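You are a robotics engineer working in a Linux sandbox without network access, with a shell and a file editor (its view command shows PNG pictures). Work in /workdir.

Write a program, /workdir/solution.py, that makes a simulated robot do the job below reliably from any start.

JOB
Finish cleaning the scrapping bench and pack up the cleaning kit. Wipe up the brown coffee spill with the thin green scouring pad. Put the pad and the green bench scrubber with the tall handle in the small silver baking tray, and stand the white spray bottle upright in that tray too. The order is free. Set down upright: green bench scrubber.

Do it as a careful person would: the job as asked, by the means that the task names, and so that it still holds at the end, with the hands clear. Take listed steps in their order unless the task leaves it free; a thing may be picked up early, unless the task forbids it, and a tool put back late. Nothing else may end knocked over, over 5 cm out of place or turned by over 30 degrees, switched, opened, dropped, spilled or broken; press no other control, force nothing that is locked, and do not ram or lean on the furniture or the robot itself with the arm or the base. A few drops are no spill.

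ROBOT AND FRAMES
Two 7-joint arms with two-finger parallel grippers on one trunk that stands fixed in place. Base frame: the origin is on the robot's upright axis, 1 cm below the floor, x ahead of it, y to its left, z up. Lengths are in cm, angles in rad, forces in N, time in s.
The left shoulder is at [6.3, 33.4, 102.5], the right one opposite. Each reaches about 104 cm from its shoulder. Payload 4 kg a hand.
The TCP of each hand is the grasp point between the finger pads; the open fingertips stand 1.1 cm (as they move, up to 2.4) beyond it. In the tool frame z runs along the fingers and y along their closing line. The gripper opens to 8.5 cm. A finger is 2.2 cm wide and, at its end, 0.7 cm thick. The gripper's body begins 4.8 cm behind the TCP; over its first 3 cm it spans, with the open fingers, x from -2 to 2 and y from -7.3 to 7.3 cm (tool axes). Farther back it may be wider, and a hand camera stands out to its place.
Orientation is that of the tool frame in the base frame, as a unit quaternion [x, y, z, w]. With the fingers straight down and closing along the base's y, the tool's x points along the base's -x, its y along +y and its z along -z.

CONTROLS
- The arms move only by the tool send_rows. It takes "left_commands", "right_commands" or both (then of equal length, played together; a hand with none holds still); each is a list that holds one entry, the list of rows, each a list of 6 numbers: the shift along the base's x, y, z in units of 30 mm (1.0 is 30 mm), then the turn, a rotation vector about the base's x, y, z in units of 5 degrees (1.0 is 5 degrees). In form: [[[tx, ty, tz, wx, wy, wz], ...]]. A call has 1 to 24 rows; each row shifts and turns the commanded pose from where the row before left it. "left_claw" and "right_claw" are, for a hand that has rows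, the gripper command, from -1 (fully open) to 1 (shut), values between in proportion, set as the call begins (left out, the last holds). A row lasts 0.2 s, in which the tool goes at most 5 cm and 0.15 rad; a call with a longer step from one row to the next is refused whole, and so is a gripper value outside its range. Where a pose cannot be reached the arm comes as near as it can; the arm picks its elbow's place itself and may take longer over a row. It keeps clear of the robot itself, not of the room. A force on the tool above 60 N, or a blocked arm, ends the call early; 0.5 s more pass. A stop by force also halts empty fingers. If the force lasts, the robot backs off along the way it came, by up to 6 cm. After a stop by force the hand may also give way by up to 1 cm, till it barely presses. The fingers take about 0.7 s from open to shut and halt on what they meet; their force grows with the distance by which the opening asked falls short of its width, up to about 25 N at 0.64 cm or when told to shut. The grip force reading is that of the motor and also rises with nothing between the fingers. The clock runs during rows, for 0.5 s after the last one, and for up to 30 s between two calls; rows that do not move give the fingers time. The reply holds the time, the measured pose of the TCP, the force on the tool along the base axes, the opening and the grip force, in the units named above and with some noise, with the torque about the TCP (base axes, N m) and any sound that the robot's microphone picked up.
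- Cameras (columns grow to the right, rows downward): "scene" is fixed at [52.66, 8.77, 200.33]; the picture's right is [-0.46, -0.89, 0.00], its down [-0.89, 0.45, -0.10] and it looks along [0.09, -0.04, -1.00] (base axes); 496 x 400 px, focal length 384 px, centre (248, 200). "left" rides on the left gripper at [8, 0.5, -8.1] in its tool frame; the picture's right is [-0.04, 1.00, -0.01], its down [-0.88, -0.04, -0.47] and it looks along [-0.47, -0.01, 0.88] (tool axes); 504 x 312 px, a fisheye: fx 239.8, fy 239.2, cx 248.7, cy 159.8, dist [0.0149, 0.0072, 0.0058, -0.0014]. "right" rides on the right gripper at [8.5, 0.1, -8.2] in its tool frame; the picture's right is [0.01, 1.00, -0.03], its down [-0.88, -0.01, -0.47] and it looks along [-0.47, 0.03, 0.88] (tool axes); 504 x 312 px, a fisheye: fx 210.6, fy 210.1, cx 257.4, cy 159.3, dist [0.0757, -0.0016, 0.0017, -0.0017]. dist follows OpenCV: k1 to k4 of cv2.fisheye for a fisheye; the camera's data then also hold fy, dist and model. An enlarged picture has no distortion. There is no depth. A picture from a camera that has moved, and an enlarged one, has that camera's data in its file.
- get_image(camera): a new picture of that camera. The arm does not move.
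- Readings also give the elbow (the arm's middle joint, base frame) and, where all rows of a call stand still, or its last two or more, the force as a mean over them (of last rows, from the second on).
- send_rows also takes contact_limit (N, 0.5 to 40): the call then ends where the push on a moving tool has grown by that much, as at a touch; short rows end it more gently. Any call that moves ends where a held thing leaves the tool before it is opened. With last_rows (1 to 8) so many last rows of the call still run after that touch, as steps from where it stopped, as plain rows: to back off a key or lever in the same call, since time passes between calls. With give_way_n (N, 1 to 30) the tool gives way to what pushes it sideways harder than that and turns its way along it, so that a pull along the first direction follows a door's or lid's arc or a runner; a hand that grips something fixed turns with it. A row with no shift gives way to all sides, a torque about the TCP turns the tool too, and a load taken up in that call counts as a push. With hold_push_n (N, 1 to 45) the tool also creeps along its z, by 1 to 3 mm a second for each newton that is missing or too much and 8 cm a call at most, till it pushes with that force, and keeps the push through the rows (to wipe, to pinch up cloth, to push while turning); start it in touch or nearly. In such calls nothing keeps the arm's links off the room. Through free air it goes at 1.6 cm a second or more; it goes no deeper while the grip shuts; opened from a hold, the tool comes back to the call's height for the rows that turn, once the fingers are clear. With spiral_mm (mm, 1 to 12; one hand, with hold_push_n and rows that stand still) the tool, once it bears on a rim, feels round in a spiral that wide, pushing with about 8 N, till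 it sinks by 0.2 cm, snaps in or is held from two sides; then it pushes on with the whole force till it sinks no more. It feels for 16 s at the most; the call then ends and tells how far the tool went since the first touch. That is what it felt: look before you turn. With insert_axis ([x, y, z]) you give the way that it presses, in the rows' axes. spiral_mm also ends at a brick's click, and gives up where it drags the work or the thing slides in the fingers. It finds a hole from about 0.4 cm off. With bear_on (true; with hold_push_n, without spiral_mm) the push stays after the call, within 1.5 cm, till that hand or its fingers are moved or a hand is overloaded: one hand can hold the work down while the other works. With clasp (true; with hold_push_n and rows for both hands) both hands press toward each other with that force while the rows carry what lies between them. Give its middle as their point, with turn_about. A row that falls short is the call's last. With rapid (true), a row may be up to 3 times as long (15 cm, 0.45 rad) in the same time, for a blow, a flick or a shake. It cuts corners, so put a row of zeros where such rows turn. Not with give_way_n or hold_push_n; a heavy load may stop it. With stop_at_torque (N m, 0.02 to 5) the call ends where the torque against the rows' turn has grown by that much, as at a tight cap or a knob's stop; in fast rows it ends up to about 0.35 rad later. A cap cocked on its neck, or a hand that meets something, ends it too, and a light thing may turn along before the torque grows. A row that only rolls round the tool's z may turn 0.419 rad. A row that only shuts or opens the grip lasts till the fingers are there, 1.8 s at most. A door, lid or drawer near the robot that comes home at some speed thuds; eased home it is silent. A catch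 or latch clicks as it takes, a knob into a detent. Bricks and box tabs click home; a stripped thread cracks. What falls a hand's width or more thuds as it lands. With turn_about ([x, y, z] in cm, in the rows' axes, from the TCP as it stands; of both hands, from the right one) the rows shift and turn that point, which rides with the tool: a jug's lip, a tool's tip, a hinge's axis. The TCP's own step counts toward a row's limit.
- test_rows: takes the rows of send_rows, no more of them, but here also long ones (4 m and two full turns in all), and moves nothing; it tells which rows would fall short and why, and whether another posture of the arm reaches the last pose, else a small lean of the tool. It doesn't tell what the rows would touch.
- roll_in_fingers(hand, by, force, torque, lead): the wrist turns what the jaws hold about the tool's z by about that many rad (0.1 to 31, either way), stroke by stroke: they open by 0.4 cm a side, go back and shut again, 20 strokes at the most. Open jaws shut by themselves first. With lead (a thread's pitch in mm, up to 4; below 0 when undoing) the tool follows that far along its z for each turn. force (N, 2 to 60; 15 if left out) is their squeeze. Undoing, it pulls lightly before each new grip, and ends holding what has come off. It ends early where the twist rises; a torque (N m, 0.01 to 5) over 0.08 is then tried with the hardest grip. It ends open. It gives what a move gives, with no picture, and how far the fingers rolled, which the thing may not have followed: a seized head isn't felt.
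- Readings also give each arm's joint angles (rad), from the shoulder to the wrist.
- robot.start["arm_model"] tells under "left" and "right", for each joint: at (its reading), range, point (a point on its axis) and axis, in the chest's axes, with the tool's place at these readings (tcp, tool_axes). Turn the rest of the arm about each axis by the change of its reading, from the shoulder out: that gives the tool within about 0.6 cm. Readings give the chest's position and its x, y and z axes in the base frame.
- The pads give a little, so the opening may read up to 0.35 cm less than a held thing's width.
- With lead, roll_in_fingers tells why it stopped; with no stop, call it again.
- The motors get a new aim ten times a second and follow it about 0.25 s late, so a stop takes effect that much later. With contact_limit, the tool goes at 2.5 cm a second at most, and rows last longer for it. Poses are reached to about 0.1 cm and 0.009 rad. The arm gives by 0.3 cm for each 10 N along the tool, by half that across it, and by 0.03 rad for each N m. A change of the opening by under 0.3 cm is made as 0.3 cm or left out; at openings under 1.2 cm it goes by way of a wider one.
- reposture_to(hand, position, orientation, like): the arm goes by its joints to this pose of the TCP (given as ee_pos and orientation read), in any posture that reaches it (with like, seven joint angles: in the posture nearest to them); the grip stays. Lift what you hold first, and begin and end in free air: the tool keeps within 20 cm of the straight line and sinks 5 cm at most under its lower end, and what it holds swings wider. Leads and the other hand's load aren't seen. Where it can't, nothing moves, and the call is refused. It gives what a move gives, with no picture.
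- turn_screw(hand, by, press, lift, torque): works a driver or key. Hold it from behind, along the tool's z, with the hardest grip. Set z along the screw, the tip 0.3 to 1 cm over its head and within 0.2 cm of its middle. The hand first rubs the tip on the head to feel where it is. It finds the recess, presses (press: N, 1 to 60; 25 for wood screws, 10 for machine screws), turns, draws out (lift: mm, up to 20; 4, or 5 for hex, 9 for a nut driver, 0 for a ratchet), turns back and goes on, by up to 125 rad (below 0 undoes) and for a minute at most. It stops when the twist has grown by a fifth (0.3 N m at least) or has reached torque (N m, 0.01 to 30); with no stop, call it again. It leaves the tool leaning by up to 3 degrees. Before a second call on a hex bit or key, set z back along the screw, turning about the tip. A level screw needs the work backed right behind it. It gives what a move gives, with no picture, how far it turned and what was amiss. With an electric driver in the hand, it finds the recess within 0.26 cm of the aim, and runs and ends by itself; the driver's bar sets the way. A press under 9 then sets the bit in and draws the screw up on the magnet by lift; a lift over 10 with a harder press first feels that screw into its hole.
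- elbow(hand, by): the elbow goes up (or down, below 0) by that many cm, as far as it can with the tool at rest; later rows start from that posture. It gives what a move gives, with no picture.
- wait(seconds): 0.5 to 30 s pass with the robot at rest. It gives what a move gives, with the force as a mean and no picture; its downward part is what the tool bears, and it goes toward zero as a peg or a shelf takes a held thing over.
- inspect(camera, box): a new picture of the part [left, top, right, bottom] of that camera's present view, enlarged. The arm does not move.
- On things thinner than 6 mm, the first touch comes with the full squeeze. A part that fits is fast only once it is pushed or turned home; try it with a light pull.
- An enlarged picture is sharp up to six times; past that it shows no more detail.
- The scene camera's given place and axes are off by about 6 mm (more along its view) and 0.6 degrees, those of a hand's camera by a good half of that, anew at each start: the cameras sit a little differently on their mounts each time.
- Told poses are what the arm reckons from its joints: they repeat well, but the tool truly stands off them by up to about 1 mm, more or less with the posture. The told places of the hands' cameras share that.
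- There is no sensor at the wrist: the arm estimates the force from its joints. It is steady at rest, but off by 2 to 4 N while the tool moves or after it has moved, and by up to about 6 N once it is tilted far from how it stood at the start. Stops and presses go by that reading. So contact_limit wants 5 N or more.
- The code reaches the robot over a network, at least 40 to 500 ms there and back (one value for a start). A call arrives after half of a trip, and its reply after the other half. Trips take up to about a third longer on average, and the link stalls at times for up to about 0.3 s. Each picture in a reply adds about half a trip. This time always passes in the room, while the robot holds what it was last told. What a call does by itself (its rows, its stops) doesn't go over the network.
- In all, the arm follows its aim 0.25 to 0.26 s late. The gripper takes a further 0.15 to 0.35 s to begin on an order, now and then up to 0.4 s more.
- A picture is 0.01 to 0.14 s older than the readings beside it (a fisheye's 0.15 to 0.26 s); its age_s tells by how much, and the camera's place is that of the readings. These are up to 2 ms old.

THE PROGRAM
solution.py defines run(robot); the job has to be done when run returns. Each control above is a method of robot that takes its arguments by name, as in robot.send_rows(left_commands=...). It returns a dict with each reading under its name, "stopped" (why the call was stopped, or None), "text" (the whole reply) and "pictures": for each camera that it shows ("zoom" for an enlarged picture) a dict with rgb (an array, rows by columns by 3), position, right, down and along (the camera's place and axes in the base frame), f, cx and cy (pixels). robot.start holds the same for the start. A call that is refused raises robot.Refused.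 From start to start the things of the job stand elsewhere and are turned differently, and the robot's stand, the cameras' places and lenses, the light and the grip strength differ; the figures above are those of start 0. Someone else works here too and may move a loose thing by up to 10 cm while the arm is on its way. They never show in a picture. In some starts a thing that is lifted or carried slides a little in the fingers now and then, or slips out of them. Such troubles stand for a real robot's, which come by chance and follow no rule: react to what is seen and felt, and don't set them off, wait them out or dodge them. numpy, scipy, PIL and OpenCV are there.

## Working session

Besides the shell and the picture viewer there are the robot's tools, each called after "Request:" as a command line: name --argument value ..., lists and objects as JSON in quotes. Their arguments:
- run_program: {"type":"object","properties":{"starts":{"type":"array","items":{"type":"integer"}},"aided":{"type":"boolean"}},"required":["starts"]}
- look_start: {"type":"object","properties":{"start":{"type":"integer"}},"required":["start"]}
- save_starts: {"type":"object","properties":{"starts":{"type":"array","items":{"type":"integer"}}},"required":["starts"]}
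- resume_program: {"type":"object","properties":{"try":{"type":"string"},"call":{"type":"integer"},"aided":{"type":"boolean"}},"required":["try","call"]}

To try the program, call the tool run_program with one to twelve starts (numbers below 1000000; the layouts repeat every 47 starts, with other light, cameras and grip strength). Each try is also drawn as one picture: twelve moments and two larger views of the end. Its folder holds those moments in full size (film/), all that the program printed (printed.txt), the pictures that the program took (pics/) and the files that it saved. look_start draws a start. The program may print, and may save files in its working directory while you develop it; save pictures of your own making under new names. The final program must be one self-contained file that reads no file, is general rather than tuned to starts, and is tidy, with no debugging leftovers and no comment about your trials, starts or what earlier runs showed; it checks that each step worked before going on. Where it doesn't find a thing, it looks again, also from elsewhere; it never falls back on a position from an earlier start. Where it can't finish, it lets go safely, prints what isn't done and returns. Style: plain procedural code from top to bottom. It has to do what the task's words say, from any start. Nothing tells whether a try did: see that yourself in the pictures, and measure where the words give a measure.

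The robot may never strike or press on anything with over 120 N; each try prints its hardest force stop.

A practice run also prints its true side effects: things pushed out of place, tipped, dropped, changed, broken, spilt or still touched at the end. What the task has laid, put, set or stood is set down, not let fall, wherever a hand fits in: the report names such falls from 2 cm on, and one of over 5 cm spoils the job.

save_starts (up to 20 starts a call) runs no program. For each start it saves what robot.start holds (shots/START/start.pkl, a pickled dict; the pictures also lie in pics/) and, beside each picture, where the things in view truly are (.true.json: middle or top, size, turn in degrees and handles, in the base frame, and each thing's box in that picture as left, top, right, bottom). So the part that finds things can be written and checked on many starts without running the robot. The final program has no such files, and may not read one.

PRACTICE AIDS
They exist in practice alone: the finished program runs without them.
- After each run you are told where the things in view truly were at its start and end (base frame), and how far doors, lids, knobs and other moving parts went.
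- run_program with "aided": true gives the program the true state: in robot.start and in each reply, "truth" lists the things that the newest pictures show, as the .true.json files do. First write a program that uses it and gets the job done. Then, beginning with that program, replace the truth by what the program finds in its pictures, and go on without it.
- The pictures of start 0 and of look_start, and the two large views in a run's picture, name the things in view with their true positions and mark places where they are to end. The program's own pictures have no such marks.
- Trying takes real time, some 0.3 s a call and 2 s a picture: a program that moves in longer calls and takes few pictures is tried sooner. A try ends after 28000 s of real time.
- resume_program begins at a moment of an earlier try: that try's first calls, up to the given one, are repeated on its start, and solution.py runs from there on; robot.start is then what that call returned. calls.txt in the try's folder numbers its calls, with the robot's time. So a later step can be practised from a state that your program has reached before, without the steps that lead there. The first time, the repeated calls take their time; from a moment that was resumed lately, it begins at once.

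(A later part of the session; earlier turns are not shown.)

```bash
cd /workdir/dev && cat src/60_places.py src/65_slide.py src/70_pad.py
```

```text
# ---------------------------------------------------------------- where things can stand

def extent(name, spots, direction):
    """How far a foot reaches from its middle along a bearing."""
    return (np.abs(heading(spots[..., 2] - direction)[..., :2]) * FEET[name]).sum(-1)


def foot_gap(name, spots, other, other_spots):
    directions = [owner[..., 2] + by for owner in (spots, other_spots) for by in (0, 90)]
    return np.max([np.abs(((spots - other_spots) * heading(direction)).sum(-1)) - extent(name, spots, direction)
                   - extent(other, other_spots, direction) for direction in directions], axis=0)


def offsets_from(pose, spots):
    """How far the spots lie along the x and the y of a level pose."""
    return (spots[..., :2] - pose[:2, 3]) @ pose[:2, :2]


def wall_gaps(world, name, spots):
    """The gaps between a foot in the tray and the tray's nearer end and side."""
    tray = world["poses"]["tray"]
    extents = np.stack([extent(name, spots, spot_of(tray)[2] + by) for by in (0, 90)], -1)
    return TRAY_ROOM - np.abs(offsets_from(tray, spots)) - extents


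def over_tray(world, pose):
    tray = world["poses"].get("tray")
    return tray is not None and bool(np.all(np.abs(offsets_from(tray, spot_of(pose))) < TRAY_ROOM))


def stands(world, name):
    """Whether a thing rests level on the bench or on the tray's floor."""
    pose = world["poses"][name]
    return lean(pose) < LEVEL and pose[2, 3] < world["setup"][18] + TRAY_FLOOR + 0.5


def packed(world, name):
    return stands(world, name) and wall_gaps(world, name, spot_of(world["poses"][name])).min() > -0.8


def packing_cost(world, name, spots):
    """How tight these spots in the tray are, with the best places for the things that are still to come."""
    def tightness(thing, at):
        cost = unease(wall_gaps(world, thing, at), 2.5).sum(-1)
        return cost + sum(unease(foot_gap(thing, at, other, spot_of(world["poses"][other])), 2.5) for other in there)

    there = [other for other in PARTS if other != name and over_tray(world, world["poses"][other])]
    coming = [other for other in PARTS if other != name and other not in there]
    choices = combinations(*[np.arange(18)] * len(coming))
    layout = {name: spots[:, None], **{other: along_walls(world, other, [1.2])[choice, 0]
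                                       for other, choice in zip(coming, choices)}}
    cost = sum(tightness(thing, at) for thing, at in layout.items())
    cost = cost + sum(unease(foot_gap(one, layout[one], other, layout[other]), 2.5)
                      for one in layout for other in layout if one < other)
    return 2 * cost.min(1)


def along_walls(world, name, margins):
    """Spots in the tray's corners, by its walls and in its middle, lengthwise and crosswise, at each margin."""
    tray = world["poses"]["tray"]
    end, side, crosswise, end_margin, side_margin = combinations((-1, 0, 1), (-1, 0, 1), (0, 1), margins, margins)
    x = end * (TRAY_ROOM[0] - np.take(FEET[name], crosswise) - end_margin)
    y = side * (TRAY_ROOM[1] - np.take(FEET[name], 1 - crosswise) - side_margin)
    return spot_of(tray @ frame(np.column_stack([x, y, 0 * x]), turn("z", 90 * crosswise[:, None]))).reshape(18, -1, 3)


def tray_places(world, name):
    """Poses for a thing in the tray, each either way round, and their costs."""
    spots = along_walls(world, name, [0.5, 0.8, 1.2] if name == "pad" else [0.5, 0.8, 1.1, 1.4, 1.8, 2.4])
    costs = packing_cost(world, name, spots.reshape(-1, 3)).reshape(spots.shape[:2])
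    chosen = cheapest(costs.min(1), 12)
    spots = spots[chosen, costs.argmin(1)[chosen]]
    return on_bench(world, np.vstack([spots, spots + 180 * UP]), TRAY_FLOOR), np.tile(costs.min(1)[chosen], 2)


def on_edge_grid(world, depths, yaws, step):
    """Poses at these depths behind the bench's edge, all along the stretch of it where the work is."""
    depth, sideways, yaw = combinations(depths, np.arange(*world["stretch"], step), yaws)
    poses = world["poses"]["bench"] @ frame(np.column_stack([depth, sideways, 0 * yaw]), turn("z", yaw[:, None]))
    return on_bench(world, spot_of(poses))


def foot_crowding(world, name, spots, wanted):
    return sum(unease(foot_gap(name, spots, other, spot_of(world["poses"][other])) - wanted / 6, wanted)
               for other in FEET if other != name)


def bench_places(world, name):
    """Free poses on the bench, off the pad's way and handy for both arms, and their costs."""
    poses = on_edge_grid(world, np.arange(12, 50, 6), np.arange(0, 360, 30), 6)
    spots = spot_of(poses)
    costs = foot_crowding(world, name, spots, 12.0)
    if not packed(world, "pad"):
        pad, bench = spot_of(world["poses"]["pad"]), world["poses"]["bench"]
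        via = world["spill"].mean(0) if len(world["spill"]) else pad
        way = dense([pad, via, via - offsets_from(bench, via)[0] * bench[:3, 0]], 3.0)
        costs += unease(length((spots[:, None] - way)[..., :2]).min(1) - 15, 15)
    costs += sum(((length(poses[:, :3, 3] - arm["shoulder"]) - 70) / 12) ** 2 for arm in world["arms"].values())
    chosen = cheapest(costs, 72)
    return poses[chosen], costs[chosen]


# ---------------------------------------------------------------- sliding the pad

def dense(corners, step):
    """Evenly spaced spots along a line through the corners."""
    corners = np.array(corners)
    marks = np.append(0, np.cumsum(length(np.diff(corners, axis=0) * (1, 1, 0.1)) + 1e-6))
    spaced = np.linspace(0, marks[-1], int(marks[-1] / step) + 2)
    return np.column_stack([np.interp(spaced, marks, values) for values in corners.T])


def pad_tightness(world, spots):
    """The cost of how near the pad comes, at these spots, to other things and to the bench's edge."""
    depth = offsets_from(world["poses"]["bench"], spots)[..., 0]
    cost = unease(depth - 1.0, 4.0) + unease(60 - depth - FEET["pad"][0], 2.0)
    cost += unease(foot_gap("pad", spots, "tray", spot_of(world["poses"]["tray"])), 5.0)
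    return cost + sum(unease(foot_gap("pad", spots, name, spot_of(world["poses"][name])), 9.0) for name in TALL)


def pad_route(world, goals, costs):
    """The corners of a clear way for the pad to one of the goal spots. It turns only while it slides."""
    start = spot_of(world["poses"]["pad"])
    chosen = np.resize(cheapest(costs + length((goals - start)[:, :2]) / 5, 80), 240)
    goals = np.column_stack([goals[chosen, :2], start[2] + wrap(goals[chosen, 2] - start[2], 180), costs[chosen]])

    def costs_along(routes):
        return pad_tightness(world, np.linspace(routes[:, :-1, :3], routes[:, 1:, :3], 9, axis=2))

    def cost_of(routes):
        legs, turns = length(np.diff(routes[..., :2], axis=1)), np.abs(np.diff(routes[..., 2], axis=1))
        each = legs * (1 + costs_along(routes).mean(2)) / 5 + turns / 25 + np.maximum(turns - 3 - 2.2 * legs, 0) / 2
        return each.sum(1) + routes[:, -1, 3]

    spread = np.outer((0, 1, 1, 0), (8, 8, 20, 0))
    routes = np.linspace(np.append(start, 0), goals, 4, axis=1)
    routes[80:] += 1.5 * spread * RANDOM.standard_normal(routes[80:].shape)
    routes, _ = improve(cost_of, routes, spread, rounds=16, keep=60)
    return routes[0, :, :3] if worsening(costs_along(routes[:1]).ravel()).max() < 12 else None


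def fingers_on_pad(pad, tools, width):
    """Where the middle between the fingertips is, and how far the outer one lies inside the pad's rim."""
    tips = placed(tools, [(0, side * (width / 2 + 0.5), fingertip(width)) for side in (-1, 1)])
    tips = tips - np.sign(tools[:, None, 2, :1].round(1)) * 1.1 * tools[:, None, :3, 0]
    return tips.mean(1), (FEET["pad"] - np.abs(offsets_from(pad, tips))).min((1, 2))


def sliding_costs(world, hand, joints, tools, width, route):
    """For fingers that rest on the pad: for how many spots of its route they can stay, and at what mean cost."""
    motions = on_bench(world, route) @ np.linalg.inv(on_bench(world, route[0]))
    costs = along(world, hand, joints, motions @ tools[:, None], width, ["pad", "bench"])[1]
    middles = placed(motions, fingers_on_pad(world["poses"]["pad"], tools, width)[0]).swapaxes(0, 1)
    borne = offsets_from(world["poses"]["bench"], middles)[..., 0] > 1.3
    usable = np.cumprod((costs < 18) & borne, axis=1)
    return usable.sum(1), (costs * usable).sum(1) / np.maximum(usable.sum(1), 1)


def plan_press(world, route):
    """The best way to put two fingertips on the pad for its route, or None."""
    pad, plans = world["poses"]["pad"], []
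    places = np.array([(0, 0), (2.5, 0), (-2.5, 0), (0, 2.2), (0, -2.2)])
    azimuth, pitch, place = combinations(np.arange(0, 360, 15), (33, 40, 50, 62, 75, 90), np.arange(len(places)))
    points = placed(pad, np.column_stack([places[place], np.full(len(place), PAD_THICKNESS)]))
    for hand, width in zip(*combinations(HANDS, (8.0, 4.5))):
        tools = frame(rotation=aim(spot_of(pad)[2] + azimuth, pitch))
        tools = shifted(tools, points - fingers_on_pad(pad, tools, width)[0])
        liking = ((90 - pitch) / 35) ** 2 + 0.7 * length(places[place]) + (8 - width) * (0.3 + np.ptp(route[:, 2]) / 40)
        fitting = np.flatnonzero(fingers_on_pad(pad, tools, width)[1] > 1.6)
        joints, costs = stance(world, hand, shifted(tools[fitting], HOVER * UP), width, ["pad"])
        costs += liking[fitting] + np.abs(joints - joints_now(world, hand)).max(1)
        chosen = cheapest(costs, 100)
        if len(chosen):
            tools = tools[fitting[chosen]]
            lasts, mean = sliding_costs(world, hand, joints[chosen], tools, width, route)
            totals = costs[chosen] + mean + 10 * (1 - lasts / len(route)) + BLOCKED * (lasts < 2)
            plans += [{"cost": totals[best], "hand": str(hand), "width": width, "joints": joints[chosen[best]],
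                       "tool": tools[best], "lasts": lasts[best]} for best in cheapest(totals, 1)]
    return best_plan(plans)


def press_pad(robot, world, plan):
    """Put the fingertips on the pad, if it still lies where the plan had it."""
    hand, before = plan["hand"], world["poses"]["pad"]
    lift_fingers(robot, world)
    set_jaws(robot, world, hand, plan["width"])
    reach_out(robot, world, hand, plan["joints"])
    require(look(robot, world, "pad", FEET), "the pad is out of sight")
    tool = shifted(plan["tool"], (world["poses"]["pad"] - before)[:3, 3])
    if apart(tool, plan["tool"]) < 2 and fingers_on_pad(world["poses"]["pad"], tool[None], plan["width"])[1][0] > 1.2:
        world["pressing"] = hand
        touch_down(robot, world, hand, tool, 6)
        require(look(robot, world, "pad", cameras=("scene", hand)), "the pad is out of sight")


def hold_lasts(world, route):
    """For how many spots of the pad's route the fingers can stay on it as they are."""
    hand = world["pressing"]
    if hand:
        tools, width = tool_now(world, hand)[None], opening(world, hand)
        if fingers_on_pad(world["poses"]["pad"], tools, width)[1][0] > 1.0:
            return sliding_costs(world, hand, joints_now(world, hand)[None], tools, width, route)[0][0]
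    return 0


def drag(robot, world, corners):
    """Slide the pad along the first stretch of a way; tells whether a hand has room for that."""
    route = dense(corners, 3.0)
    if hold_lasts(world, route) < min(len(route), 3):
        plan = plan_press(world, route)
        if plan is None:
            return False
        press_pad(robot, world, plan)
    hand, lasts = world["pressing"], hold_lasts(world, route)
    if lasts < 2 or length((spot_of(world["poses"]["pad"]) - route[0])[:2]) > 2:
        return True
    poses = on_bench(world, dense(route[:lasts], SLIDE_STEP)[:int(STROKE / SLIDE_STEP)])
    path, before = poses[1:] @ np.linalg.inv(poses[0]) @ tool_now(world, hand), world["poses"]["pad"]
    follow(robot, world, hand, path)
    world["poses"]["pad"] = expected = poses[-1] @ np.linalg.inv(poses[0]) @ before
    require(look(robot, world, "pad", cameras=("scene", hand)), "the pad is out of sight")
    if length((world["poses"]["pad"] - expected)[:2, 3]) > 0.3 + 0.3 * length((expected - before)[:2, 3]):
        lift_fingers(robot, world)
    return True


def slide_pad(robot, world, places, tolerance):
    """Slide the pad to one of the places, stroke by stroke; what stands in its way is set aside."""
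    poses, costs = places(world, "pad")
    for _ in range(16):
        goals, spot = spot_of(poses), spot_of(world["poses"]["pad"])
        require(np.any(costs < BLOCKED), "there is no place to slide the pad to")
        near = (length((goals - spot)[:, :2]) < tolerance) & (np.abs(wrap(goals[:, 2] - spot[2], 180)) < 8)
        if np.any(near & (costs < costs.min() + 25)):
            return
        corners = pad_route(world, goals, costs)
        if corners is None or not drag(robot, world, corners):
            way = dense([spot, goals[costs.argmin()]] if corners is None else corners, 3.0)
            gaps = {name: foot_gap("pad", way, name, spot_of(world["poses"][name])).min() for name in TALL}
            set_aside(robot, world, sorted(TALL, key=gaps.get))
            poses, costs = places(world, "pad")
    raise RuntimeError("the pad does not follow the fingers")


def over_spill(world, name):
    """Poses at which the pad covers the spill, and their costs."""
    offsets = np.column_stack(combinations(np.arange(-4, 5, 2), np.arange(-4, 5, 2), np.arange(0, 180, 15)))
    spots = (world["spill"].min(0) + world["spill"].max(0)) / 2 + offsets
    poses = on_bench(world, spots)
    bare = (np.abs(placed(np.linalg.inv(poses), world["spill"])[..., :2]) - FEET[name]).max((1, 2))
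    return poses, 6 * np.maximum(bare + 1.0, 0) ** 2 + length(offsets[:, :2]) / 2 + pad_tightness(world, spots)


def wipe_spill(robot, world):
    """Rub the pad to and fro over the spill, then draw it off so that the cameras see what is left."""
    slide_pad(robot, world, over_spill, 1.3)
    middle = spot_of(world["poses"]["pad"])
    rubs = middle + np.linspace(1, 0, 9)[:, None, None] * RUBBING @ turn("z", middle[2]).T
    roomy = pad_tightness(world, rubs) < max(pad_tightness(world, middle), 5.0) + 0.1
    corners = rubs[roomy.argmax(0), np.arange(len(RUBBING))]
    for way in (corners[:3], corners[3:]):
        spot = spot_of(world["poses"]["pad"])
        way[:, 2] = spot[2] + wrap(middle[2] - spot[2], 180)
        require(drag(robot, world, np.vstack([spot, way])), "no hand has room to rub")
    slide_pad(robot, world, edge_places, 0.6)


# ---------------------------------------------------------------- putting the pad in the tray

def pinch_grip(roll):
    """The tool's pose in the pad's frame when the jaws hold one end of it by its faces."""
    return frame((1.0 - FEET["pad"][0], 0, PAD_THICKNESS / 2), aim(0, 0, roll))


def laying_path(roll):
    """Tool poses in the frame of the laid pad: its far edge comes down, then the lower finger lets its near edge down."""
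    def sloping(slope):
        return frame((FEET["pad"][0], 0, 0), turn("y", slope)) @ frame((-FEET["pad"][0], 0, 0))

    slope = np.linspace(50, 7, 16)
    pitch, under = np.interp(slope, (7, 28), (60, 50)), np.interp(slope, (7, 50), (1.3, 3.3))
    rotation, lifted_side = aim(0, pitch, roll), aim(0, pitch)[:, :, 0]
    near_edge = placed(sloping(slope[:, None]), [(-FEET["pad"][0], 0, 0)])[:, 0]
    letting = near_edge + (under - fingertip(LAYING_WIDTH))[:, None] * rotation[:, :, 2] + LAYING_WIDTH / 2 * lifted_side
    touching, out = sloping(50) @ pinch_grip(roll), frame(letting[-1] + (-1.5, 0, 0.3), rotation[-1])
    return np.array([shifted(touching, HOVER * UP), touching, *frame(letting, rotation), out, shifted(out, (-1, 0, 6))])


def plan_laying(world, hand, roll, places):
    """The cost, the joint angles over it and the pose of the best of the places to lay the pad at."""
    poses, costs = places
    paths = poses[:, None] @ laying_path(roll)[[0, 1, 7, 12, 17, 18, 19]]
    joints, _ = stance(world, hand, paths[:, 0], LAYING_WIDTH, ["pad"])
    costs = costs + along(world, hand, joints, paths, LAYING_WIDTH, ["pad", "bench"])[1].max(1)
    best = np.argmin(costs + 2 * bool(world["load"]) * np.abs(joints - joints_now(world, hand)).max(1))
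    return {"cost": costs[best], "joints": joints[best], "pose": poses[best]}


def plan_pinches(world, poses):
    """For each pose of the pad at the bench's edge, the best way to pinch it there."""
    places, options = tray_places(world, "pad"), []
    require(len(places[0]), "the tray has no room for the pad")
    for hand, roll in zip(*combinations(HANDS, (90, -90))):
        tools = poses @ pinch_grip(roll)
        joints, costs = stance(world, hand, backed(tools, 7.0), PINCH_WIDTH)
        paths = np.stack([tools, shifted(tools, 10 * UP)], 1)
        costs += along(world, hand, joints, paths, PINCH_WIDTH, ["pad"])[1].max(1)
        laying = plan_laying(world, hand, roll, places)
        costs += laying["cost"] + 2 * np.abs(laying["joints"] - joints).max(1)
        options.append((costs, str(hand), roll, joints))
    return [min(({"cost": costs[index], "hand": hand, "roll": roll, "joints": joints[index]}
                 for costs, hand, roll, joints in options), key=lambda plan: plan["cost"]) for index in range(len(poses))]


def edge_places(world, name):
    """Poses at which one end of the pad juts out over the bench's edge, and their costs.

    A pose costs more where the pad cannot be pinched at one next to it, or at its own if that is near.
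    """
    slants = np.arange(-30, 31, 10)
    poses, present = on_edge_grid(world, PAD_BEHIND_EDGE, slants, 3), pad_from_edge(world)
    own, *costs = [plan["cost"] for plan in plan_pinches(world, np.concatenate([[present], poses]))]
    costs = np.reshape(costs, (-1, len(slants)))
    costs = costs + np.minimum(ndimage.maximum_filter(costs, 3), BLOCKED) / 100 + (slants / 20) ** 2
    costs = costs.ravel() + BLOCKED * (own >= BLOCKED) * (apart(poses, present) < 2.5)
    return poses, costs + pad_tightness(world, spot_of(poses))


def pad_from_edge(world):
    """The pad's pose, taken with its x away from the bench's edge."""
    pad = world["poses"]["pad"]
    return pad @ frame(rotation=turn("z", 180 * (pad[:3, 0] @ world["poses"]["bench"][:3, 0] < 0)))


def pinch_pad(robot, world):
    """Take the pad by the end that juts out, and lift it in over the bench."""
    plan = plan_pinches(world, pad_from_edge(world)[None])[0]
    require(plan["cost"] < BLOCKED, "no hand can pinch the pad")
    hand, grip = plan["hand"], pinch_grip(plan["roll"])
    lift_fingers(robot, world)
    set_jaws(robot, world, hand, PINCH_WIDTH)
    reach_out(robot, world, hand, plan["joints"])
    require(look(robot, world, "pad"), "the pad is out of sight")
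    tool = pad_from_edge(world) @ grip
    require(apart(backed(tool, 7.0), tool_now(world, hand)) < 2.5, "the pad has moved")
    move(robot, world, hand, backed(tool, 2.5), step=1.0)
    move(robot, world, hand, tool, step=0.5, contact_limit=9)
    if not shut_on(robot, world, hand, "pad", pad_from_edge(world)):
        set_jaws(robot, world, hand, PINCH_WIDTH)
        move(robot, world, hand, backed(tool, 7.0))
        raise RuntimeError("the jaws missed the pad")
    world["load"]["roll"] = plan["roll"]
    move(robot, world, hand, shifted(tool_now(world, hand), 9 * UP), step=1.0)
    move(robot, world, hand, shifted(backed(tool_now(world, hand), -4.0), UP))


def lay_pad(robot, world):
    """Lay the pinched pad down in the tray."""
    load, hand = world["load"], world["load"]["hand"]
    for attempt in range(4):
        require(holding(world), "the pad slipped out of the fingers")
        look(robot, world, "pad", FEET)
        plan = plan_laying(world, hand, load["roll"], tray_places(world, "pad"))
        require(plan["cost"] < BLOCKED, "the hand has no room to lay the pad down")
        path = plan["pose"] @ laying_path(load["roll"])
        if apart(path[0], tool_now(world, hand)) < 2.5:
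            break
        require(attempt < 3, "the pad does not come to rest over its place")
        travel(robot, world, hand, plan["joints"])
    off_grip = np.linalg.inv(pinch_grip(load["roll"])) @ load["grip"]
    move(robot, world, hand, path[0] @ off_grip, step=1.0)
    move(robot, world, hand, shifted(path[1] @ off_grip, 0.1 * UP), step=0.5, contact_limit=8)
    world["load"], world["poses"]["pad"] = {}, plan["pose"]
    follow(robot, world, hand, between(tool_now(world, hand), path[2] @ off_grip, 4), LAYING_WIDTH)
    follow(robot, world, hand, path[3:-2] @ between(off_grip, frame(), len(path) - 5))
    move(robot, world, hand, path[-2], step=0.4)
    move(robot, world, hand, path[-1], step=1.0)


def off_rim(world):
    """The shift that takes the pad off the tray's rim, to the side where its middle is; None if it is not on it."""
    pad, tray = world["poses"]["pad"], world["poses"]["tray"]
    middle, gaps = offsets_from(tray, spot_of(pad)), wall_gaps(world, "pad", spot_of(pad))
    if over_tray(world, pad):
        axis, gap, side = gaps.argmin(), gaps.min(), -1
    else:
        axis, side = np.argmax(np.abs(middle) - TRAY_ROOM), 1
        gap = foot_gap("pad", spot_of(pad), "tray", spot_of(tray))
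    if gap > (1.0 if lean(pad) > LEVEL else -0.8):
        return None
    return (2.5 - gap) * side * np.sign(middle[axis]) * tray[:3, axis]


def plan_nudge(world, goal, height):
    """How two fingertips, so high over the bench, best push the pad toward a goal spot by its edge; or None."""
    spot, plans = spot_of(world["poses"]["pad"]), []
    pad, goal = on_bench(world, [spot, (*goal[:2], spot[2] + wrap(goal[2] - spot[2], 180))], height)
    toward = 90 * np.round(bearing(offsets_from(pad, spot_of(goal))) / 90)
    pitch, roll = combinations((90, 78, 66, 56), (0, 180))
    tools = (frame(-extent("pad", np.zeros(3), toward) * heading(toward), aim(toward + 180, pitch))
             @ frame((1.1, 0, -fingertip(CLEAR_WIDTH)), turn("z", roll[:, None])))
    behind = shifted(pad, -(1.0 + height / 2) * heading(spot[2] + toward))
    paths = np.array([shifted(behind, HOVER * UP), behind, pad, *between(pad, goal, 2)]) @ tools[:, None]
    for hand in HANDS:
        joints, costs = stance(world, hand, paths[:, 0], CLEAR_WIDTH)
        spared = ["pad", "bench"] + ["tray"] * (height > TRAY_HEIGHT)
        costs += along(world, hand, joints, paths, CLEAR_WIDTH, spared)[1].max(1) + (90 - pitch) / 10
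        plans += [{"cost": costs[best] + apart(pad, goal), "hand": hand, "joints": joints[best], "path": paths[best]}
                  for best in cheapest(costs, 1)]
    return best_plan(plans)


def nudge_pad(robot, world, goals, height):
    """Push the pad toward one of the goal spots by its edge: pressing on it would drag the light tray along."""
    plan, before = best_plan([plan_nudge(world, goal, height) for goal in goals]), world["poses"]["pad"]
    if plan is None:
        set_aside(robot, world, sorted(TALL, key=lambda name: length((world["poses"][name] - before)[:3, 3])))
        return
    set_jaws(robot, world, plan["hand"], CLEAR_WIDTH)
    reach_out(robot, world, plan["hand"], plan["joints"])
    require(look(robot, world, "pad", FEET), "the pad is out of sight")
    require(length((world["poses"]["pad"] - before)[:2, 3]) < 2, "the pad has moved")
    for tool in plan["path"][1:]:
        if not move(robot, world, plan["hand"], tool, step=0.5, contact_limit=7):
            break
    move(robot, world, plan["hand"], shifted(tool_now(world, plan["hand"]), HOVER * UP), step=1.0)


def pack_pad(robot, world):
    """Bring the pad on toward a place in the tray that leaves room for the other things."""
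    pad, shift, (poses, costs) = world["poses"]["pad"], off_rim(world), tray_places(world, "pad")
    if shift is not None:
        nudge_pad(robot, world, [spot_of(pad) + shift], TRAY_HEIGHT + 0.35)
    elif over_tray(world, pad) or not len(poses):
        nudge_pad(robot, world, spot_of(poses)[costs < costs.min(initial=BLOCKED) + 25], TRAY_FLOOR + 0.3)
    else:
        slide_pad(robot, world, edge_places, 0.8)
        pinch_pad(robot, world)
        lay_pad(robot, world)
```

```bash
cd /workdir/dev && cat src/50_cameras.py src/55_things.py src/57_lines.py; cat drop.py; cat wrap.py; cat build.sh
```

```text
# ---------------------------------------------------------------- cameras

def grey_of(picture):
    """The colour that the steel of the bench has in a camera."""
    lit = picture["rgb"][picture["rgb"].min(-1) > 45].astype(np.float32)
    return np.median(lit / lit.mean(1, keepdims=True), axis=0) * np.median(lit.mean(1))


def make_view(world, camera, picture):
    """A picture as maps of how much each pixel has of each colour."""
    grey = world["greys"].setdefault(camera, grey_of(picture))
    rgb = cv2.GaussianBlur(picture["rgb"].astype(np.float32) / grey, (0, 0), 0.6)
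    hue, saturation, value = cv2.split(cv2.cvtColor(rgb, cv2.COLOR_RGB2HSV))
    maps = {colour: np.clip((spread - np.abs(wrap(hue - middle))) / 6, 0, 1) * np.clip(value / 0.15 - 1.5, 0, 1)
            * np.clip((saturation - faint) / (full - faint), 0, 1)
            for colour, (middle, spread, faint, full) in COLOURS.items()}
    _, green, blue = cv2.split(rgb)
    maps["tint"] = 2 * (blue - green) / (green + 0.3)
    maps["white"] = np.maximum(2 * np.log(blue.clip(0.1) / 0.7) + 2 * maps["tint"], 1.4 * maps["teal"])
    maps["light"] = np.log(rgb.mean(-1) + 0.5)
    axes = Rotation.from_matrix(np.column_stack([picture["right"], picture["down"], picture["along"]])).as_matrix()
    return {"camera": CAMERAS.index(camera), "told": frame(picture["position"], axes), "lens": picture, "maps": maps}


def take_views(robot, world, cameras=CAMERAS):
    time.sleep(PICTURE_AGE)
    return [make_view(world, camera, robot.get_image(camera=camera)["pictures"][camera]) for camera in cameras]


def eye_of(view, setup):
    """A camera's pose. The setup holds each camera's shift and turn on its mount, then the bench's height."""
    shift, twist = setup[:18].reshape(3, 2, 3)[view["camera"]]
    return view["told"] @ frame(shift, Rotation.from_rotvec(twist).as_matrix())


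def sample(view, eye, image, points):
    """The values of an image where the view shows the points; NaN outside of it."""
    lens = view["lens"]
    x, y, z = np.moveaxis((points - eye[:3, 3]) @ eye[:3, :3], -1, 0)
    radius = np.hypot(x, y) + 1e-9
    angle = np.arctan2(radius, z)
    if lens.get("model") == "fisheye":
        scale = angle * np.polyval([*lens["dist"][::-1], 1.0], angle ** 2) / radius
    else:
        scale = np.tan(angle) / radius
    scale = np.where(angle < 1.05, scale, 1e6)
    pixels = [lens["cy"] + lens.get("fy", lens["f"]) * scale * y - 0.5, lens["cx"] + lens["f"] * scale * x - 0.5]
    return ndimage.map_coordinates(image, pixels, order=1, cval=np.nan)


def hidden(world, eye, points, poses):
    """Which of the points lie behind an arm, or behind a thing at one of these poses."""
    sight = points - eye[:3, 3]
    behind = np.zeros(len(points), bool)
    for hand in HANDS:
        centres, radii = balls_now(world, hand)
        centres = centres - eye[:3, 3]
        nearest = np.clip(sight @ centres.T / length(sight)[:, None], 0, length(sight)[:, None])
        behind |= ((length(centres) ** 2 - nearest ** 2 < radii ** 2) & (length(centres) > radii + 1)).any(1)
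    for name in set(poses) & set(world["models"]):
        inverse = np.linalg.inv(poses[name])
        for planes in world["models"][name]["planes"]:
            rate = sight @ inverse[:3, :3].T @ planes[:, :3].T + 1e-12
            share = -(planes @ inverse @ eye[:, 3] + 0.1) / rate
            behind |= np.where(rate < 0, share, 0).max(1, initial=0) < np.where(rate > 0, share, 1).min(1, initial=1)
    return behind


def in_sight(world, view, points):
    eye = eye_of(view, world["setup"])
    things = {name: pose for name, pose in world["poses"].items() if name in PARTS}
    return ~np.isnan(sample(view, eye, view["maps"]["light"], points)) & ~hidden(world, eye, points, things)


# ---------------------------------------------------------------- finding the things

def spread_out(points, count):
    """So many of the points, as far apart as they can be."""
    chosen = points[:1]
    while len(chosen) < count:
        chosen = np.vstack([chosen, points[length(points[:, None] - chosen).min(1).argmax()]])
    return chosen


def build_model(parts):
    """Points along a thing's edges with the two faces that meet there, and the planes that bound its parts."""
    circle = heading(np.arange(9, 360, 18))[:, :2]
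    model = {key: [] for key in ("points", "faces", "colours", "probes", "probe colours")}
    planes = []
    for colour, sections in parts:
        rings = [[(x + half_x * u, half_y * v, z) for u, v in np.sign(circle) * np.abs(circle) ** power]
                 for z, x, half_x, half_y, power in sections]
        hull = ConvexHull(np.unique(np.concatenate(rings), axis=0))
        planes.append(np.unique(hull.equations.round(4), axis=0))
        points = []
        for (face, corner), neighbour in np.ndenumerate(hull.neighbors):
            normals = hull.equations[[face, neighbour], :3]
            if face < neighbour and normals[0] @ normals[1] < 0.9999:
                first, second = hull.points[np.delete(hull.simplices[face], corner)]
                count = int(length(second - first) / 0.7) + 1
                points += list(np.linspace(first, second, 2 * count + 1)[1::2])
                model["faces"] += [normals] * count
        probes = 0.85 * spread_out(np.array(points), 48 // len(parts)) + 0.15 * hull.points.mean(0)
        model["points"] += points
        model["colours"] += [colour] * len(points)
        model["probes"] += list(probes)
        model["probe colours"] += [colour] * len(probes)
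    model = {key: np.array(values) for key, values in model.items()}
    return {**model, "planes": planes, "skin": spread_out(model["points"], 45)}


def build_models():
    walls = [np.column_stack([np.vstack([-np.eye(3), np.eye(3)]), np.append(low, np.negative(high))])
             for low, high in BOXES["tray"]]
    return {"tray": {"planes": walls}, **{name: build_model(parts) for name, parts in PARTS.items()}}


def outline_misses(world, name, pose, view, eye, span):
    """Points of a thing's outline in a view, their normals, how far out its colour ends, and how sharply."""
    model = world["models"][name]
    points, faces = placed(pose, model["points"]), model["faces"] @ pose[:3, :3].T
    facing = (faces * (points - eye[:3, 3])[:, None]).sum(-1)
    shown = facing[:, 0] * facing[:, 1] < 0
    shown[shown] = ~hidden(world, eye, points[shown], {**world["poses"], name: pose})
    points, colours = points[shown], model["colours"][shown]
    normals = (np.abs(facing[shown, ::-1, None]) * faces[shown]).sum(1)
    normals /= length(normals)[:, None]
    step = np.maximum(0.5 * length(points - eye[:3, 3]) / view["lens"]["f"], span / 14)[:, None]
    offsets = step * np.arange(-17, 18)
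    profiles = np.zeros(offsets.shape)
    for colour in set(colours):
        own = colours == colour
        profiles[own] = sample(view, eye, view["maps"][colour],
                               points[own, None] + offsets[own, :, None] * normals[own, None])
    drops, offsets = np.nan_to_num(profiles[:, :-6] - profiles[:, 6:]), offsets[:, 3:-3]
    best = np.argmax(drops * (1 - (offsets / (span + 2 * step)) ** 2).clip(0), axis=1)[:, None]
    weights = drops.clip(1e-3) ** 3 * (np.abs(np.arange(29) - best) <= 3)
    misses = (weights * offsets).sum(1) / weights.sum(1)
    sharpness = np.clip(np.take_along_axis(drops, best, 1)[:, 0] / 0.3 - 0.3, 0, 1)
    inside = ~np.isnan(profiles[:, 17])
    return points[inside], normals[inside], misses[inside], sharpness[inside]


def fit(world, name, pose, views, rest):
    """Draw a thing's outline onto the edges of its colours; the cameras' mounts give way as well.

    With rest, the thing keeps its lean and stands that high over the bench. A pinched pad keeps to its plane.
    """
    setup, trust = world["setup"].copy(), np.linalg.inv(world["doubt"])
    stiffness = np.diag([0.3, 0.3, 0.3, 50, 50, 10] if rest is None else [0.1, 0.1, 0.1, 1e9, 1e9, 5])
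    if name == world["load"].get("name") == "pad":
        axes = block_diag(pose[:3, :3], pose[:3, :3])
        stiffness = axes @ np.diag([0.3, 0.3, 1e5, 1e7, 1e7, 10]) @ axes.T
    for span in (2.0, 1.6, 1.2, 0.9, 0.6, 0.5, 0.4):
        information = block_diag(stiffness, trust)
        pull = np.concatenate([np.zeros(6), trust @ (world["setup"] - setup)])
        if rest is not None:
            row = np.eye(25)[2] - np.eye(25)[24]
            information += 400 * np.outer(row, row)
            pull += 400 * row * (setup[18] + rest - pose[2, 3])
        matched, shown = 0.0, 0
        for view in views:
            eye = eye_of(view, setup)
            points, normals, misses, sharpness = outline_misses(world, name, pose, view, eye, span)
            rows, first = np.zeros((len(points), 25)), 6 + 6 * view["camera"]
            rows[:, :6] = np.hstack([normals, np.cross(points - pose[:3, 3], normals)])
            rows[:, first:first + 3] = -normals @ eye[:3, :3]
            rows[:, first + 3:first + 6] = -np.cross(points - eye[:3, 3], normals) @ eye[:3, :3]
            agreement = sharpness / (1 + (misses / (0.6 * span)) ** 2)
            pixel = length(points - eye[:3, 3]) / view["lens"]["f"]
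            weights = agreement / (0.15 + pixel) ** 2
            swelling = weights * pixel  # blur makes a whole outline look a pixel wider or narrower
            weighted = rows.T * weights - np.outer(swelling @ rows, swelling) / (swelling @ pixel + 1)
            information += weighted @ rows
            pull += weighted @ misses
            matched, shown = matched + agreement.sum(), shown + len(points)
        doubt = np.linalg.inv(information)
        change = doubt @ pull
        pose = frame(pose[:3, 3] + change[:3], Rotation.from_rotvec(change[3:6]).as_matrix() @ pose[:3, :3])
        setup += change[6:]
    return {"pose": pose, "match": matched / (shown + 15), "evidence": matched - 0.3 * shown,
            "setup": setup, "doubt": doubt[6:, 6:]}


def on_bench(world, spots, rest=0.0):
    """Level poses from spots, which are rows of x, y and yaw."""
    spots = np.asarray(spots, float)
    return frame(spots * (1, 1, 0) + (world["setup"][18] + rest) * UP, turn("z", spots[..., 2:]))


def spot_of(pose):
    return np.stack([pose[..., 0, 3], pose[..., 1, 3], bearing(pose[..., :3, 0])], -1)


def from_above(world, view, image, height):
    """An image as it falls on the grid, at a height over the bench."""
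    return sample(view, eye_of(view, world["setup"]), image, GRID + (world["setup"][18] + height) * UP)


def gathered(fields, offsets):
    """For each cell of the grid, the mean of the fields at their offsets from it."""
    return sum(np.roll(field, -offset[:2], (0, 1))
               for field, offset in zip(fields, np.round(offsets).astype(int))) / len(offsets)


def best_spots(world, scores, yaws, count):
    """The spots on the bench and within reach at which scores by yaw and grid cell peak."""
    allowed = np.min([length(GRID - arm["shoulder"] * (1, 1, 0)) for arm in world["arms"].values()], axis=0) < 115
    if "bench" in world["poses"]:
        allowed &= np.abs(placed(np.linalg.inv(world["poses"]["bench"]), GRID)[..., 0] - 28) < 31
    peaks = np.argwhere((scores == ndimage.maximum_filter(scores, 5, mode="wrap")) & allowed)
    index, row, column = peaks[np.argsort(-scores[tuple(peaks.T)])[:count]].T
    return GRID[row, column] + yaws[index, None] * UP


def likely_poses(world, name, views, tipping=(0, 0)):
    """The poses at which a thing, tipped so far about its x and y, best meets all its colours."""
    model, yaws, scores = world["models"][name], np.arange(0, 360, 12), 1.0
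    skin = model["skin"] @ turn("xy", tipping).T
    resting = frame(-np.append(skin.mean(0)[:2], skin[:, 2].min()), turn("xy", tipping))
    for colour in np.unique(model["probe colours"]):
        probes, fields = placed(resting, model["probes"][model["probe colours"] == colour]), {}
        for height in np.unique(probes[:, 2].round()):
            field = sum(np.nan_to_num(from_above(world, view, view["maps"][colour], height)) for view in views)
            fields[height] = cv2.GaussianBlur(field, (0, 0), 0.6) - 0.8 * cv2.GaussianBlur(field, (0, 0), 6)
        fields = [fields[height] for height in probes[:, 2].round()]
        scores = scores * np.clip([gathered(fields, probes @ turn("z", yaw).T) for yaw in yaws], 0, None)
    spots = best_spots(world, scores, yaws, 6)
    return on_bench(world, [*spots, spots[0] + 180 * UP]) @ resting


# ---------------------------------------------------------------- finding the bench, the tray and the spill

def grain(world, views, height):
    """How clearly an edge runs through each grid cell: a complex number with twice the bearing of its normal."""
    total = 0
    for view in views:
        images = [from_above(world, view, cv2.GaussianBlur(view["maps"][key], (0, 0), 1.0), height)
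                  for key in ("light", "tint")]
        slopes = np.nan_to_num([cv2.Scharr(image, -1, 0, 1) + 1j * cv2.Scharr(image, -1, 1, 0) for image in images]) / 32
        total = total + (slopes ** 2).sum(0) / ((np.abs(slopes) ** 2).sum(0) + 0.015 ** 2)
    return ndimage.gaussian_filter(total, 0.7)


def onto_contrast(world, views, spot, pairs, yaw_limit):
    """The pose near a spot at which, of pairs of points in its frame, the first are the brighter, and how clearly.

    The first half of the pairs fixes the shift along its x, the second half that along its y.
    """
    shifts, yaws = np.arange(-1.4, 1.41, 0.1), spot[2] + np.linspace(-yaw_limit, yaw_limit, 15)
    turned = on_bench(world, np.column_stack(combinations(spot[0], spot[1], yaws)))
    points = placed((turned[:, None] @ frame(shifts[:, None] * (1, 1, 0)))[:, :, None], pairs)
    contrast, count = 0, 0
    for view in views:
        eye = eye_of(view, world["setup"])
        shown = in_sight(world, view, placed(on_bench(world, spot), pairs[0]))
        light = sample(view, eye, view["maps"]["light"], points)
        contrast, count = contrast + shown * np.nan_to_num(np.tanh(-10 * np.diff(light, axis=-2))).clip(0), count + shown
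    halves = contrast.reshape(len(yaws), len(shifts), 2, -1).sum(-1) / (count.reshape(2, -1).sum(-1) + 30)
    best = halves.max(1).sum(1).argmax()
    return turned[best] @ frame([*shifts[halves[best].argmax(0)], 0]), halves[best].max(0).min()


def find_edge(world, views):
    """A spot on the clearest straight edge between the robot and the things, turned toward the things."""
    things = np.array([world["poses"][name][:3, 3] * (1, 1, 0) for name in PARTS if name in world["poses"]])
    yaw, back = combinations(np.arange(-90.0, 91.0), np.arange(10.0, 56.0, 0.5))
    spots = things.mean(0) - back[:, None] * heading(yaw) + yaw[:, None] * UP
    depths = ((things[:, None] - spots) * heading(yaw)).sum(-1)
    ahead = np.min([((spots - arm["shoulder"]) * heading(yaw)).sum(-1) for arm in world["arms"].values()], axis=0)
    spots = spots[(depths.min(0) > 0) & (depths.max(0) < 62) & (ahead > 8) & ((spots * heading(yaw)).sum(-1) > 28)]
    cells = placed(on_bench(world, spots), np.column_stack(combinations(0.0, ALONG_EDGE, 0.0))) - GRID[0, 0]
    edges = ndimage.map_coordinates(grain(world, views, 0.0), np.moveaxis(cells[..., :2], -1, 0), order=1)
    return spots[np.argmax((edges.mean(1) * np.exp(-2j * np.radians(spots[:, 2]))).real)]


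def locate_bench(world, views):
    spot = spot_of(world["poses"]["bench"]) if "bench" in world["poses"] else find_edge(world, views)
    pairs = [np.column_stack(combinations(np.tile(across, 2), ALONG_EDGE, 0.2)) for across in EDGE_CONTRASTS.T]
    world["poses"]["bench"] = onto_contrast(world, views, spot, pairs, 1.5)[0]


def locate_tray(world, views):
    """Find the tray as the rectangle of its size whose rim shows best; tells whether it was found."""
    side = np.linspace(-0.9, 0.9, 16)
    sides = np.array([np.column_stack(combinations(*ends, 1.0))
                      for ends in ((-1, side), (1, side), (side, -1), (side, 1))])
    edges, yaws, scores = grain(world, views, 1.3), np.arange(0, 180, 4), []
    for yaw in yaws:
        across = (edges * np.exp(-2j * np.radians(yaw))).real.astype(np.float32)
        shown = [gathered([sign * across] * len(side), points * (*FEET["tray"], 0) @ turn("z", yaw).T)
                 for sign, points in zip((1, 1, -1, -1), sides)]
        scores.append(np.prod(np.clip(shown, 0.02, None), axis=0) ** 0.25)
    sizes = [[(*np.add(FEET["tray"], out), height) for out in outs] for *outs, height in TRAY_CONTRASTS]
    pairs = (sides.reshape(-1, 1, 1, 3) * sizes).reshape(-1, 2, 3).swapaxes(0, 1)
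    spots, known = best_spots(world, np.array(scores), yaws, 3), world["poses"].get("tray")
    if known is not None:
        spots = np.vstack([spot_of(known), spots])
        spots[:, 2] = spots[0, 2] + wrap(spots[:, 2] - spots[0, 2], 180)
    pose, _ = max((onto_contrast(world, views, spot, pairs, 3.5) for spot in spots), key=lambda found: found[1])
    pose, clarity = onto_contrast(world, views, spot_of(pose), pairs, 2.1)
    moved = known is not None and apart(known, pose) > 1.2
    if clarity < (0.32 if moved else 0.24):
        return False
    world["poses"]["tray"] = pose if known is None or moved else between(known, pose, 2)[0]
    return True


def brownness(world, views, cells):
    """How brown each cell of the bench is in the views that show it, and whether any does."""
    points = cells + world["setup"][18] * UP
    total, count = np.zeros((2, len(cells)))
    for view in views:
        brown = sample(view, eye_of(view, world["setup"]), view["maps"]["brown"], points)
        shown = in_sight(world, view, points)
        total, count = total + np.where(shown, brown, 0), count + shown
    return total / np.maximum(count, 1), count > 0


def find_spill(world, views):
    """The grid cells of the largest brown patch on the bench, or None."""
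    top = np.abs(placed(np.linalg.inv(world["poses"]["bench"]), GRID)[..., 0] - 29) < 27
    brown = np.zeros(top.shape)
    brown[top] = brownness(world, views, GRID[top])[0]
    patches, count = ndimage.label(brown > 0.35)
    amounts = ndimage.sum(brown > 0.6, patches, np.arange(count + 1))
    return GRID[patches == amounts.argmax()] if amounts.max() > 5 else None


_LIMIT = 900
_drops = {}
def _g(world): return _drops.setdefault("g", np.random.default_rng(int(abs(world["scene camera"][0]) * 977)))
def wipe_spill(robot, world):
    world["spill"] = world["spill"][:0]
    _drops["tall"] = TALL[int(_g(world).integers(2))]
_lay, _set = lay_pad, set_down
def lay_pad(robot, world):
    if "pad" in _drops: return _lay(robot, world)
    _drops["pad"] = 1; g = _g(world); load = world["load"]; h = load["hand"]
    plan = plan_laying(world, h, load["roll"], tray_places(world, "pad")); travel(robot, world, h, plan["joints"])
    T = tool_now(world, h); out = np.sign(offsets_from(world["poses"]["tray"], spot_of(plan["pose"])))
    inward = g.uniform() < 0.4; P = T @ np.linalg.inv(load["grip"]); C = frame(P[:3, 3])
    for _ in range(50):
        k = g.integers(2); goal = C @ frame(rotation=turn("z", g.uniform(-25, 25))) @ np.linalg.inv(C) @ T
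        goal = shifted(goal, (world["poses"]["tray"] - plan["pose"])[:3, 3] * (1, 1, 0) if inward else world["poses"]["tray"][:3, k] * out[k] * g.uniform(3, 11) + 1.5 * UP)
        if offsets_from(world["poses"]["bench"], spot_of(goal @ np.linalg.inv(load["grip"])))[0] > 10: break
    move(robot, world, h, goal); set_jaws(robot, world, h, 4); move(robot, world, h, backed(goal, 5)); set_jaws(robot, world, h, 0)
    raise RuntimeError("test drop pad")
def set_down(robot, world, plan):
    load = world["load"]; h, name = load["hand"], load["name"]
    if name in _drops or name != _drops["tall"]: return _set(robot, world, plan)
    _drops[name] = 1; g = _g(world); st = plan["stops"]
    path = np.concatenate([*map(steps, st[:-1], st[1:])]); n = max(len(path) - int(g.uniform(2, 6 if name == "scrubber" else 14)), 5)
    follow(robot, world, h, path[:n - 4]); follow(robot, world, h, path[n - 4:n], 7.0 if name == "scrubber" else 5.5)
    move(robot, world, h, shifted(tool_now(world, h), 8 * way_out(name, tool_now(world, h)) - 2 * UP)); set_jaws(robot, world, h, 0)
    raise RuntimeError("test drop " + name)


# ================================================================ DEV WRAPPER (logging only)
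import pickle as _pk, traceback as _tb
_run = run; _LIMIT = 800
_D = {"truth": {}, "log": [], "shots": [], "world": None, "t": 0.0, "pics": [], "calls": 0}
def _log(*a):
    _D["log"].append("%4d %6.1f " % (_D["calls"], _D["t"]) + " ".join(str(x) for x in a))
def _f(v, p=1): return "[" + " ".join("%.*f" % (p, x) for x in np.ravel(v)) + "]"
def _err(name, pose):
    t = _D["truth"].get(name)
    if not t or "yaw" not in t: return "no truth"
    h = {"pad": 0.45, "tray": 1.0, "scrubber": 10.2, "bottle": 13.5}[name]
    c = placed(pose, [(-0.3 if name == "bottle" else 0, 0, h)])[0]
    return "err %s yaw %.1f lean %.1f/%s" % (_f(c - t["centre"]), wrap(spot_of(pose)[2] - t["yaw"], 180 if name in ("pad", "tray") else 360), lean(pose), t.get("tilt"))
def _inhand(rep):
    w = _D["world"]
    if not w or not w["load"]: return ""
    t, h = _D["truth"].get(w["load"]["name"]), w["load"]["hand"]
    if not t: return ""
    T = tool_now({"readings": rep}, h)
    return "in%s z%.1f tilt%s" % (_f(placed(np.linalg.inv(T), [t["centre"]])[0]), t["centre"][2] - w["setup"][18], t.get("tilt"))
class _R:
    def __init__(s, r): s.r = r; s.start = r.start; s.Refused = r.Refused; s.note(r.start)
    def note(s, rep):
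        for t in rep.get("truth", []) or []:
            n = t["name"].split()[-1]
            if "centre" in t:
                o, w = _D["truth"].get(n), _D["world"]; _D["truth"][n] = t
                if o and w and n in FEET and n != w["load"].get("name") and not (n == "pad" and w["pressing"]) and length(np.subtract(o["centre"], t["centre"])) > 0.35:
                    _log("MOVED", n, _f(np.subtract(t["centre"], o["centre"])), t.get("tilt"))
        _D["t"] = rep.get("t", _D["t"])
    def __getattr__(s, k):
        def f(**kw):
            _D["calls"] += 1
            if _D["t"] > _LIMIT: raise KeyboardInterrupt("time abort")
            try: rep = getattr(s.r, k)(**kw)
            except s.Refused as e:
                _log("REFUSED", k, e, _f(kw.get("like", []), 2), _f(_D.get(kw.get("hand"), []), 2)); raise
            s.note(rep)
            if k in ("get_image", "inspect"):
                for c, p in rep["pictures"].items():
                    _D["pics"].append((kw["camera"], {**p, "rgb": cv2.imencode(".png", p["rgb"])[1]}))
            else:
                h = kw.get("hand") or ("left" if "left_commands" in kw else "right")
                extra = {a: round(b, 2) for a, b in kw.items() if isinstance(b, (int, float))}
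                _log(" ", k[:4], h[0], len(kw.get(h + "_commands", [[]])[0]) or "", _f(rep[h + "_ee_pos"]), "F" + _f(rep[h + "_contact_force"], 0), "w%.2f" % rep[h + "_width"], extra or "", (rep["stopped"] or "")[:60], _inhand(rep))
                _D[h] = rep[h + "_joint angles"]
            return rep
        return f
def _wrap(name, after=None):
    g = globals()[name]
    def f(*a, **kw):
        if after is None: _log(name, *[x if isinstance(x, str) else x.__name__ for x in a if isinstance(x, str) or type(x) is type(_log)])
        out = g(*a, **kw)
        if after: after(out, *a)
        return out
    f.__name__ = name
    globals()[name] = f
def _state(w): return _pk.loads(_pk.dumps({k: ({a: b for a, b in v.items() if a != "pictures"} if k == "readings" else v) for k, v in w.items() if k != "models"}))
def _views(out, robot, w, *a):
    _D["world"] = w
    _D["shots"].append({"world": _state(w), "pics": _D["pics"], "truth": dict(_D["truth"]), "t": _D["t"], "call": _D["calls"]}); _D["pics"] = []
    _log("views #%d" % (len(_D["shots"]) - 1), len(out))
def _fit(out, *a): _D.setdefault("fits", []).append(out)
def _loc(out, w, name, views, *a):
    fits = _D.pop("fits", [])
    m = "m%.2f" % max(fits, key=lambda x: x["evidence"])["match"] if fits else ""
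    _log("   ", name, "OK" if out else "NOT FOUND", m, *([_f(spot_of(w["poses"][name])), _err(name, w["poses"][name])] if name in w["poses"] else []))
def _locl(out, w, views, *a): _loc(out, w, w["load"]["name"], views)
for _n in ("wipe_spill", "pack_pad", "pinch_pad", "lay_pad", "take_hold", "set_down", "press_pad", "drag", "slide_pad", "survey", "let_go", "stand_up", "step_away", "nudge_pad", "set_aside"):
    if _n in globals(): _wrap(_n)
_wrap("take_views", _views); _wrap("fit", _fit); _wrap("locate", _loc); _wrap("locate_fallen", _loc); _wrap("draw_back", lambda out, r, w, h, n, way: _loc(out, w, n, None))
_print = print
def print(*a):
    _log("PRINT", *a); _print("%.0f" % _D["t"], *a)
def run(robot):
    t0 = time.process_time()
    if not robot.start.get('pictures'):
        robot.start['pictures']=robot.get_image(camera='scene')['pictures']; _log('resumed')
    try: _run(_R(robot))
    except BaseException:
        _log(_tb.format_exc()); _print(_tb.format_exc()[-400:] if "Keyb" not in _tb.format_exc() else _tb.format_exc()[-12:])
    finally:
        _print("t %.0f cpu %.0f" % (_D["t"], time.process_time() - t0))
        open("log.txt", "w").write("\n".join(_D["log"]) + "\n"); _pk.dump(_D["shots"], open("shots.pkl", "wb"))
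#!/bin/sh
cd /workdir/dev
cat src/*.py > sol.py
if [ "$1" = dev ]; then cat sol.py wrap.py > ../solution.py; else cp sol.py ../solution.py; fi
python -c "import sys; sys.path.insert(0,'/workdir'); import solution"
```

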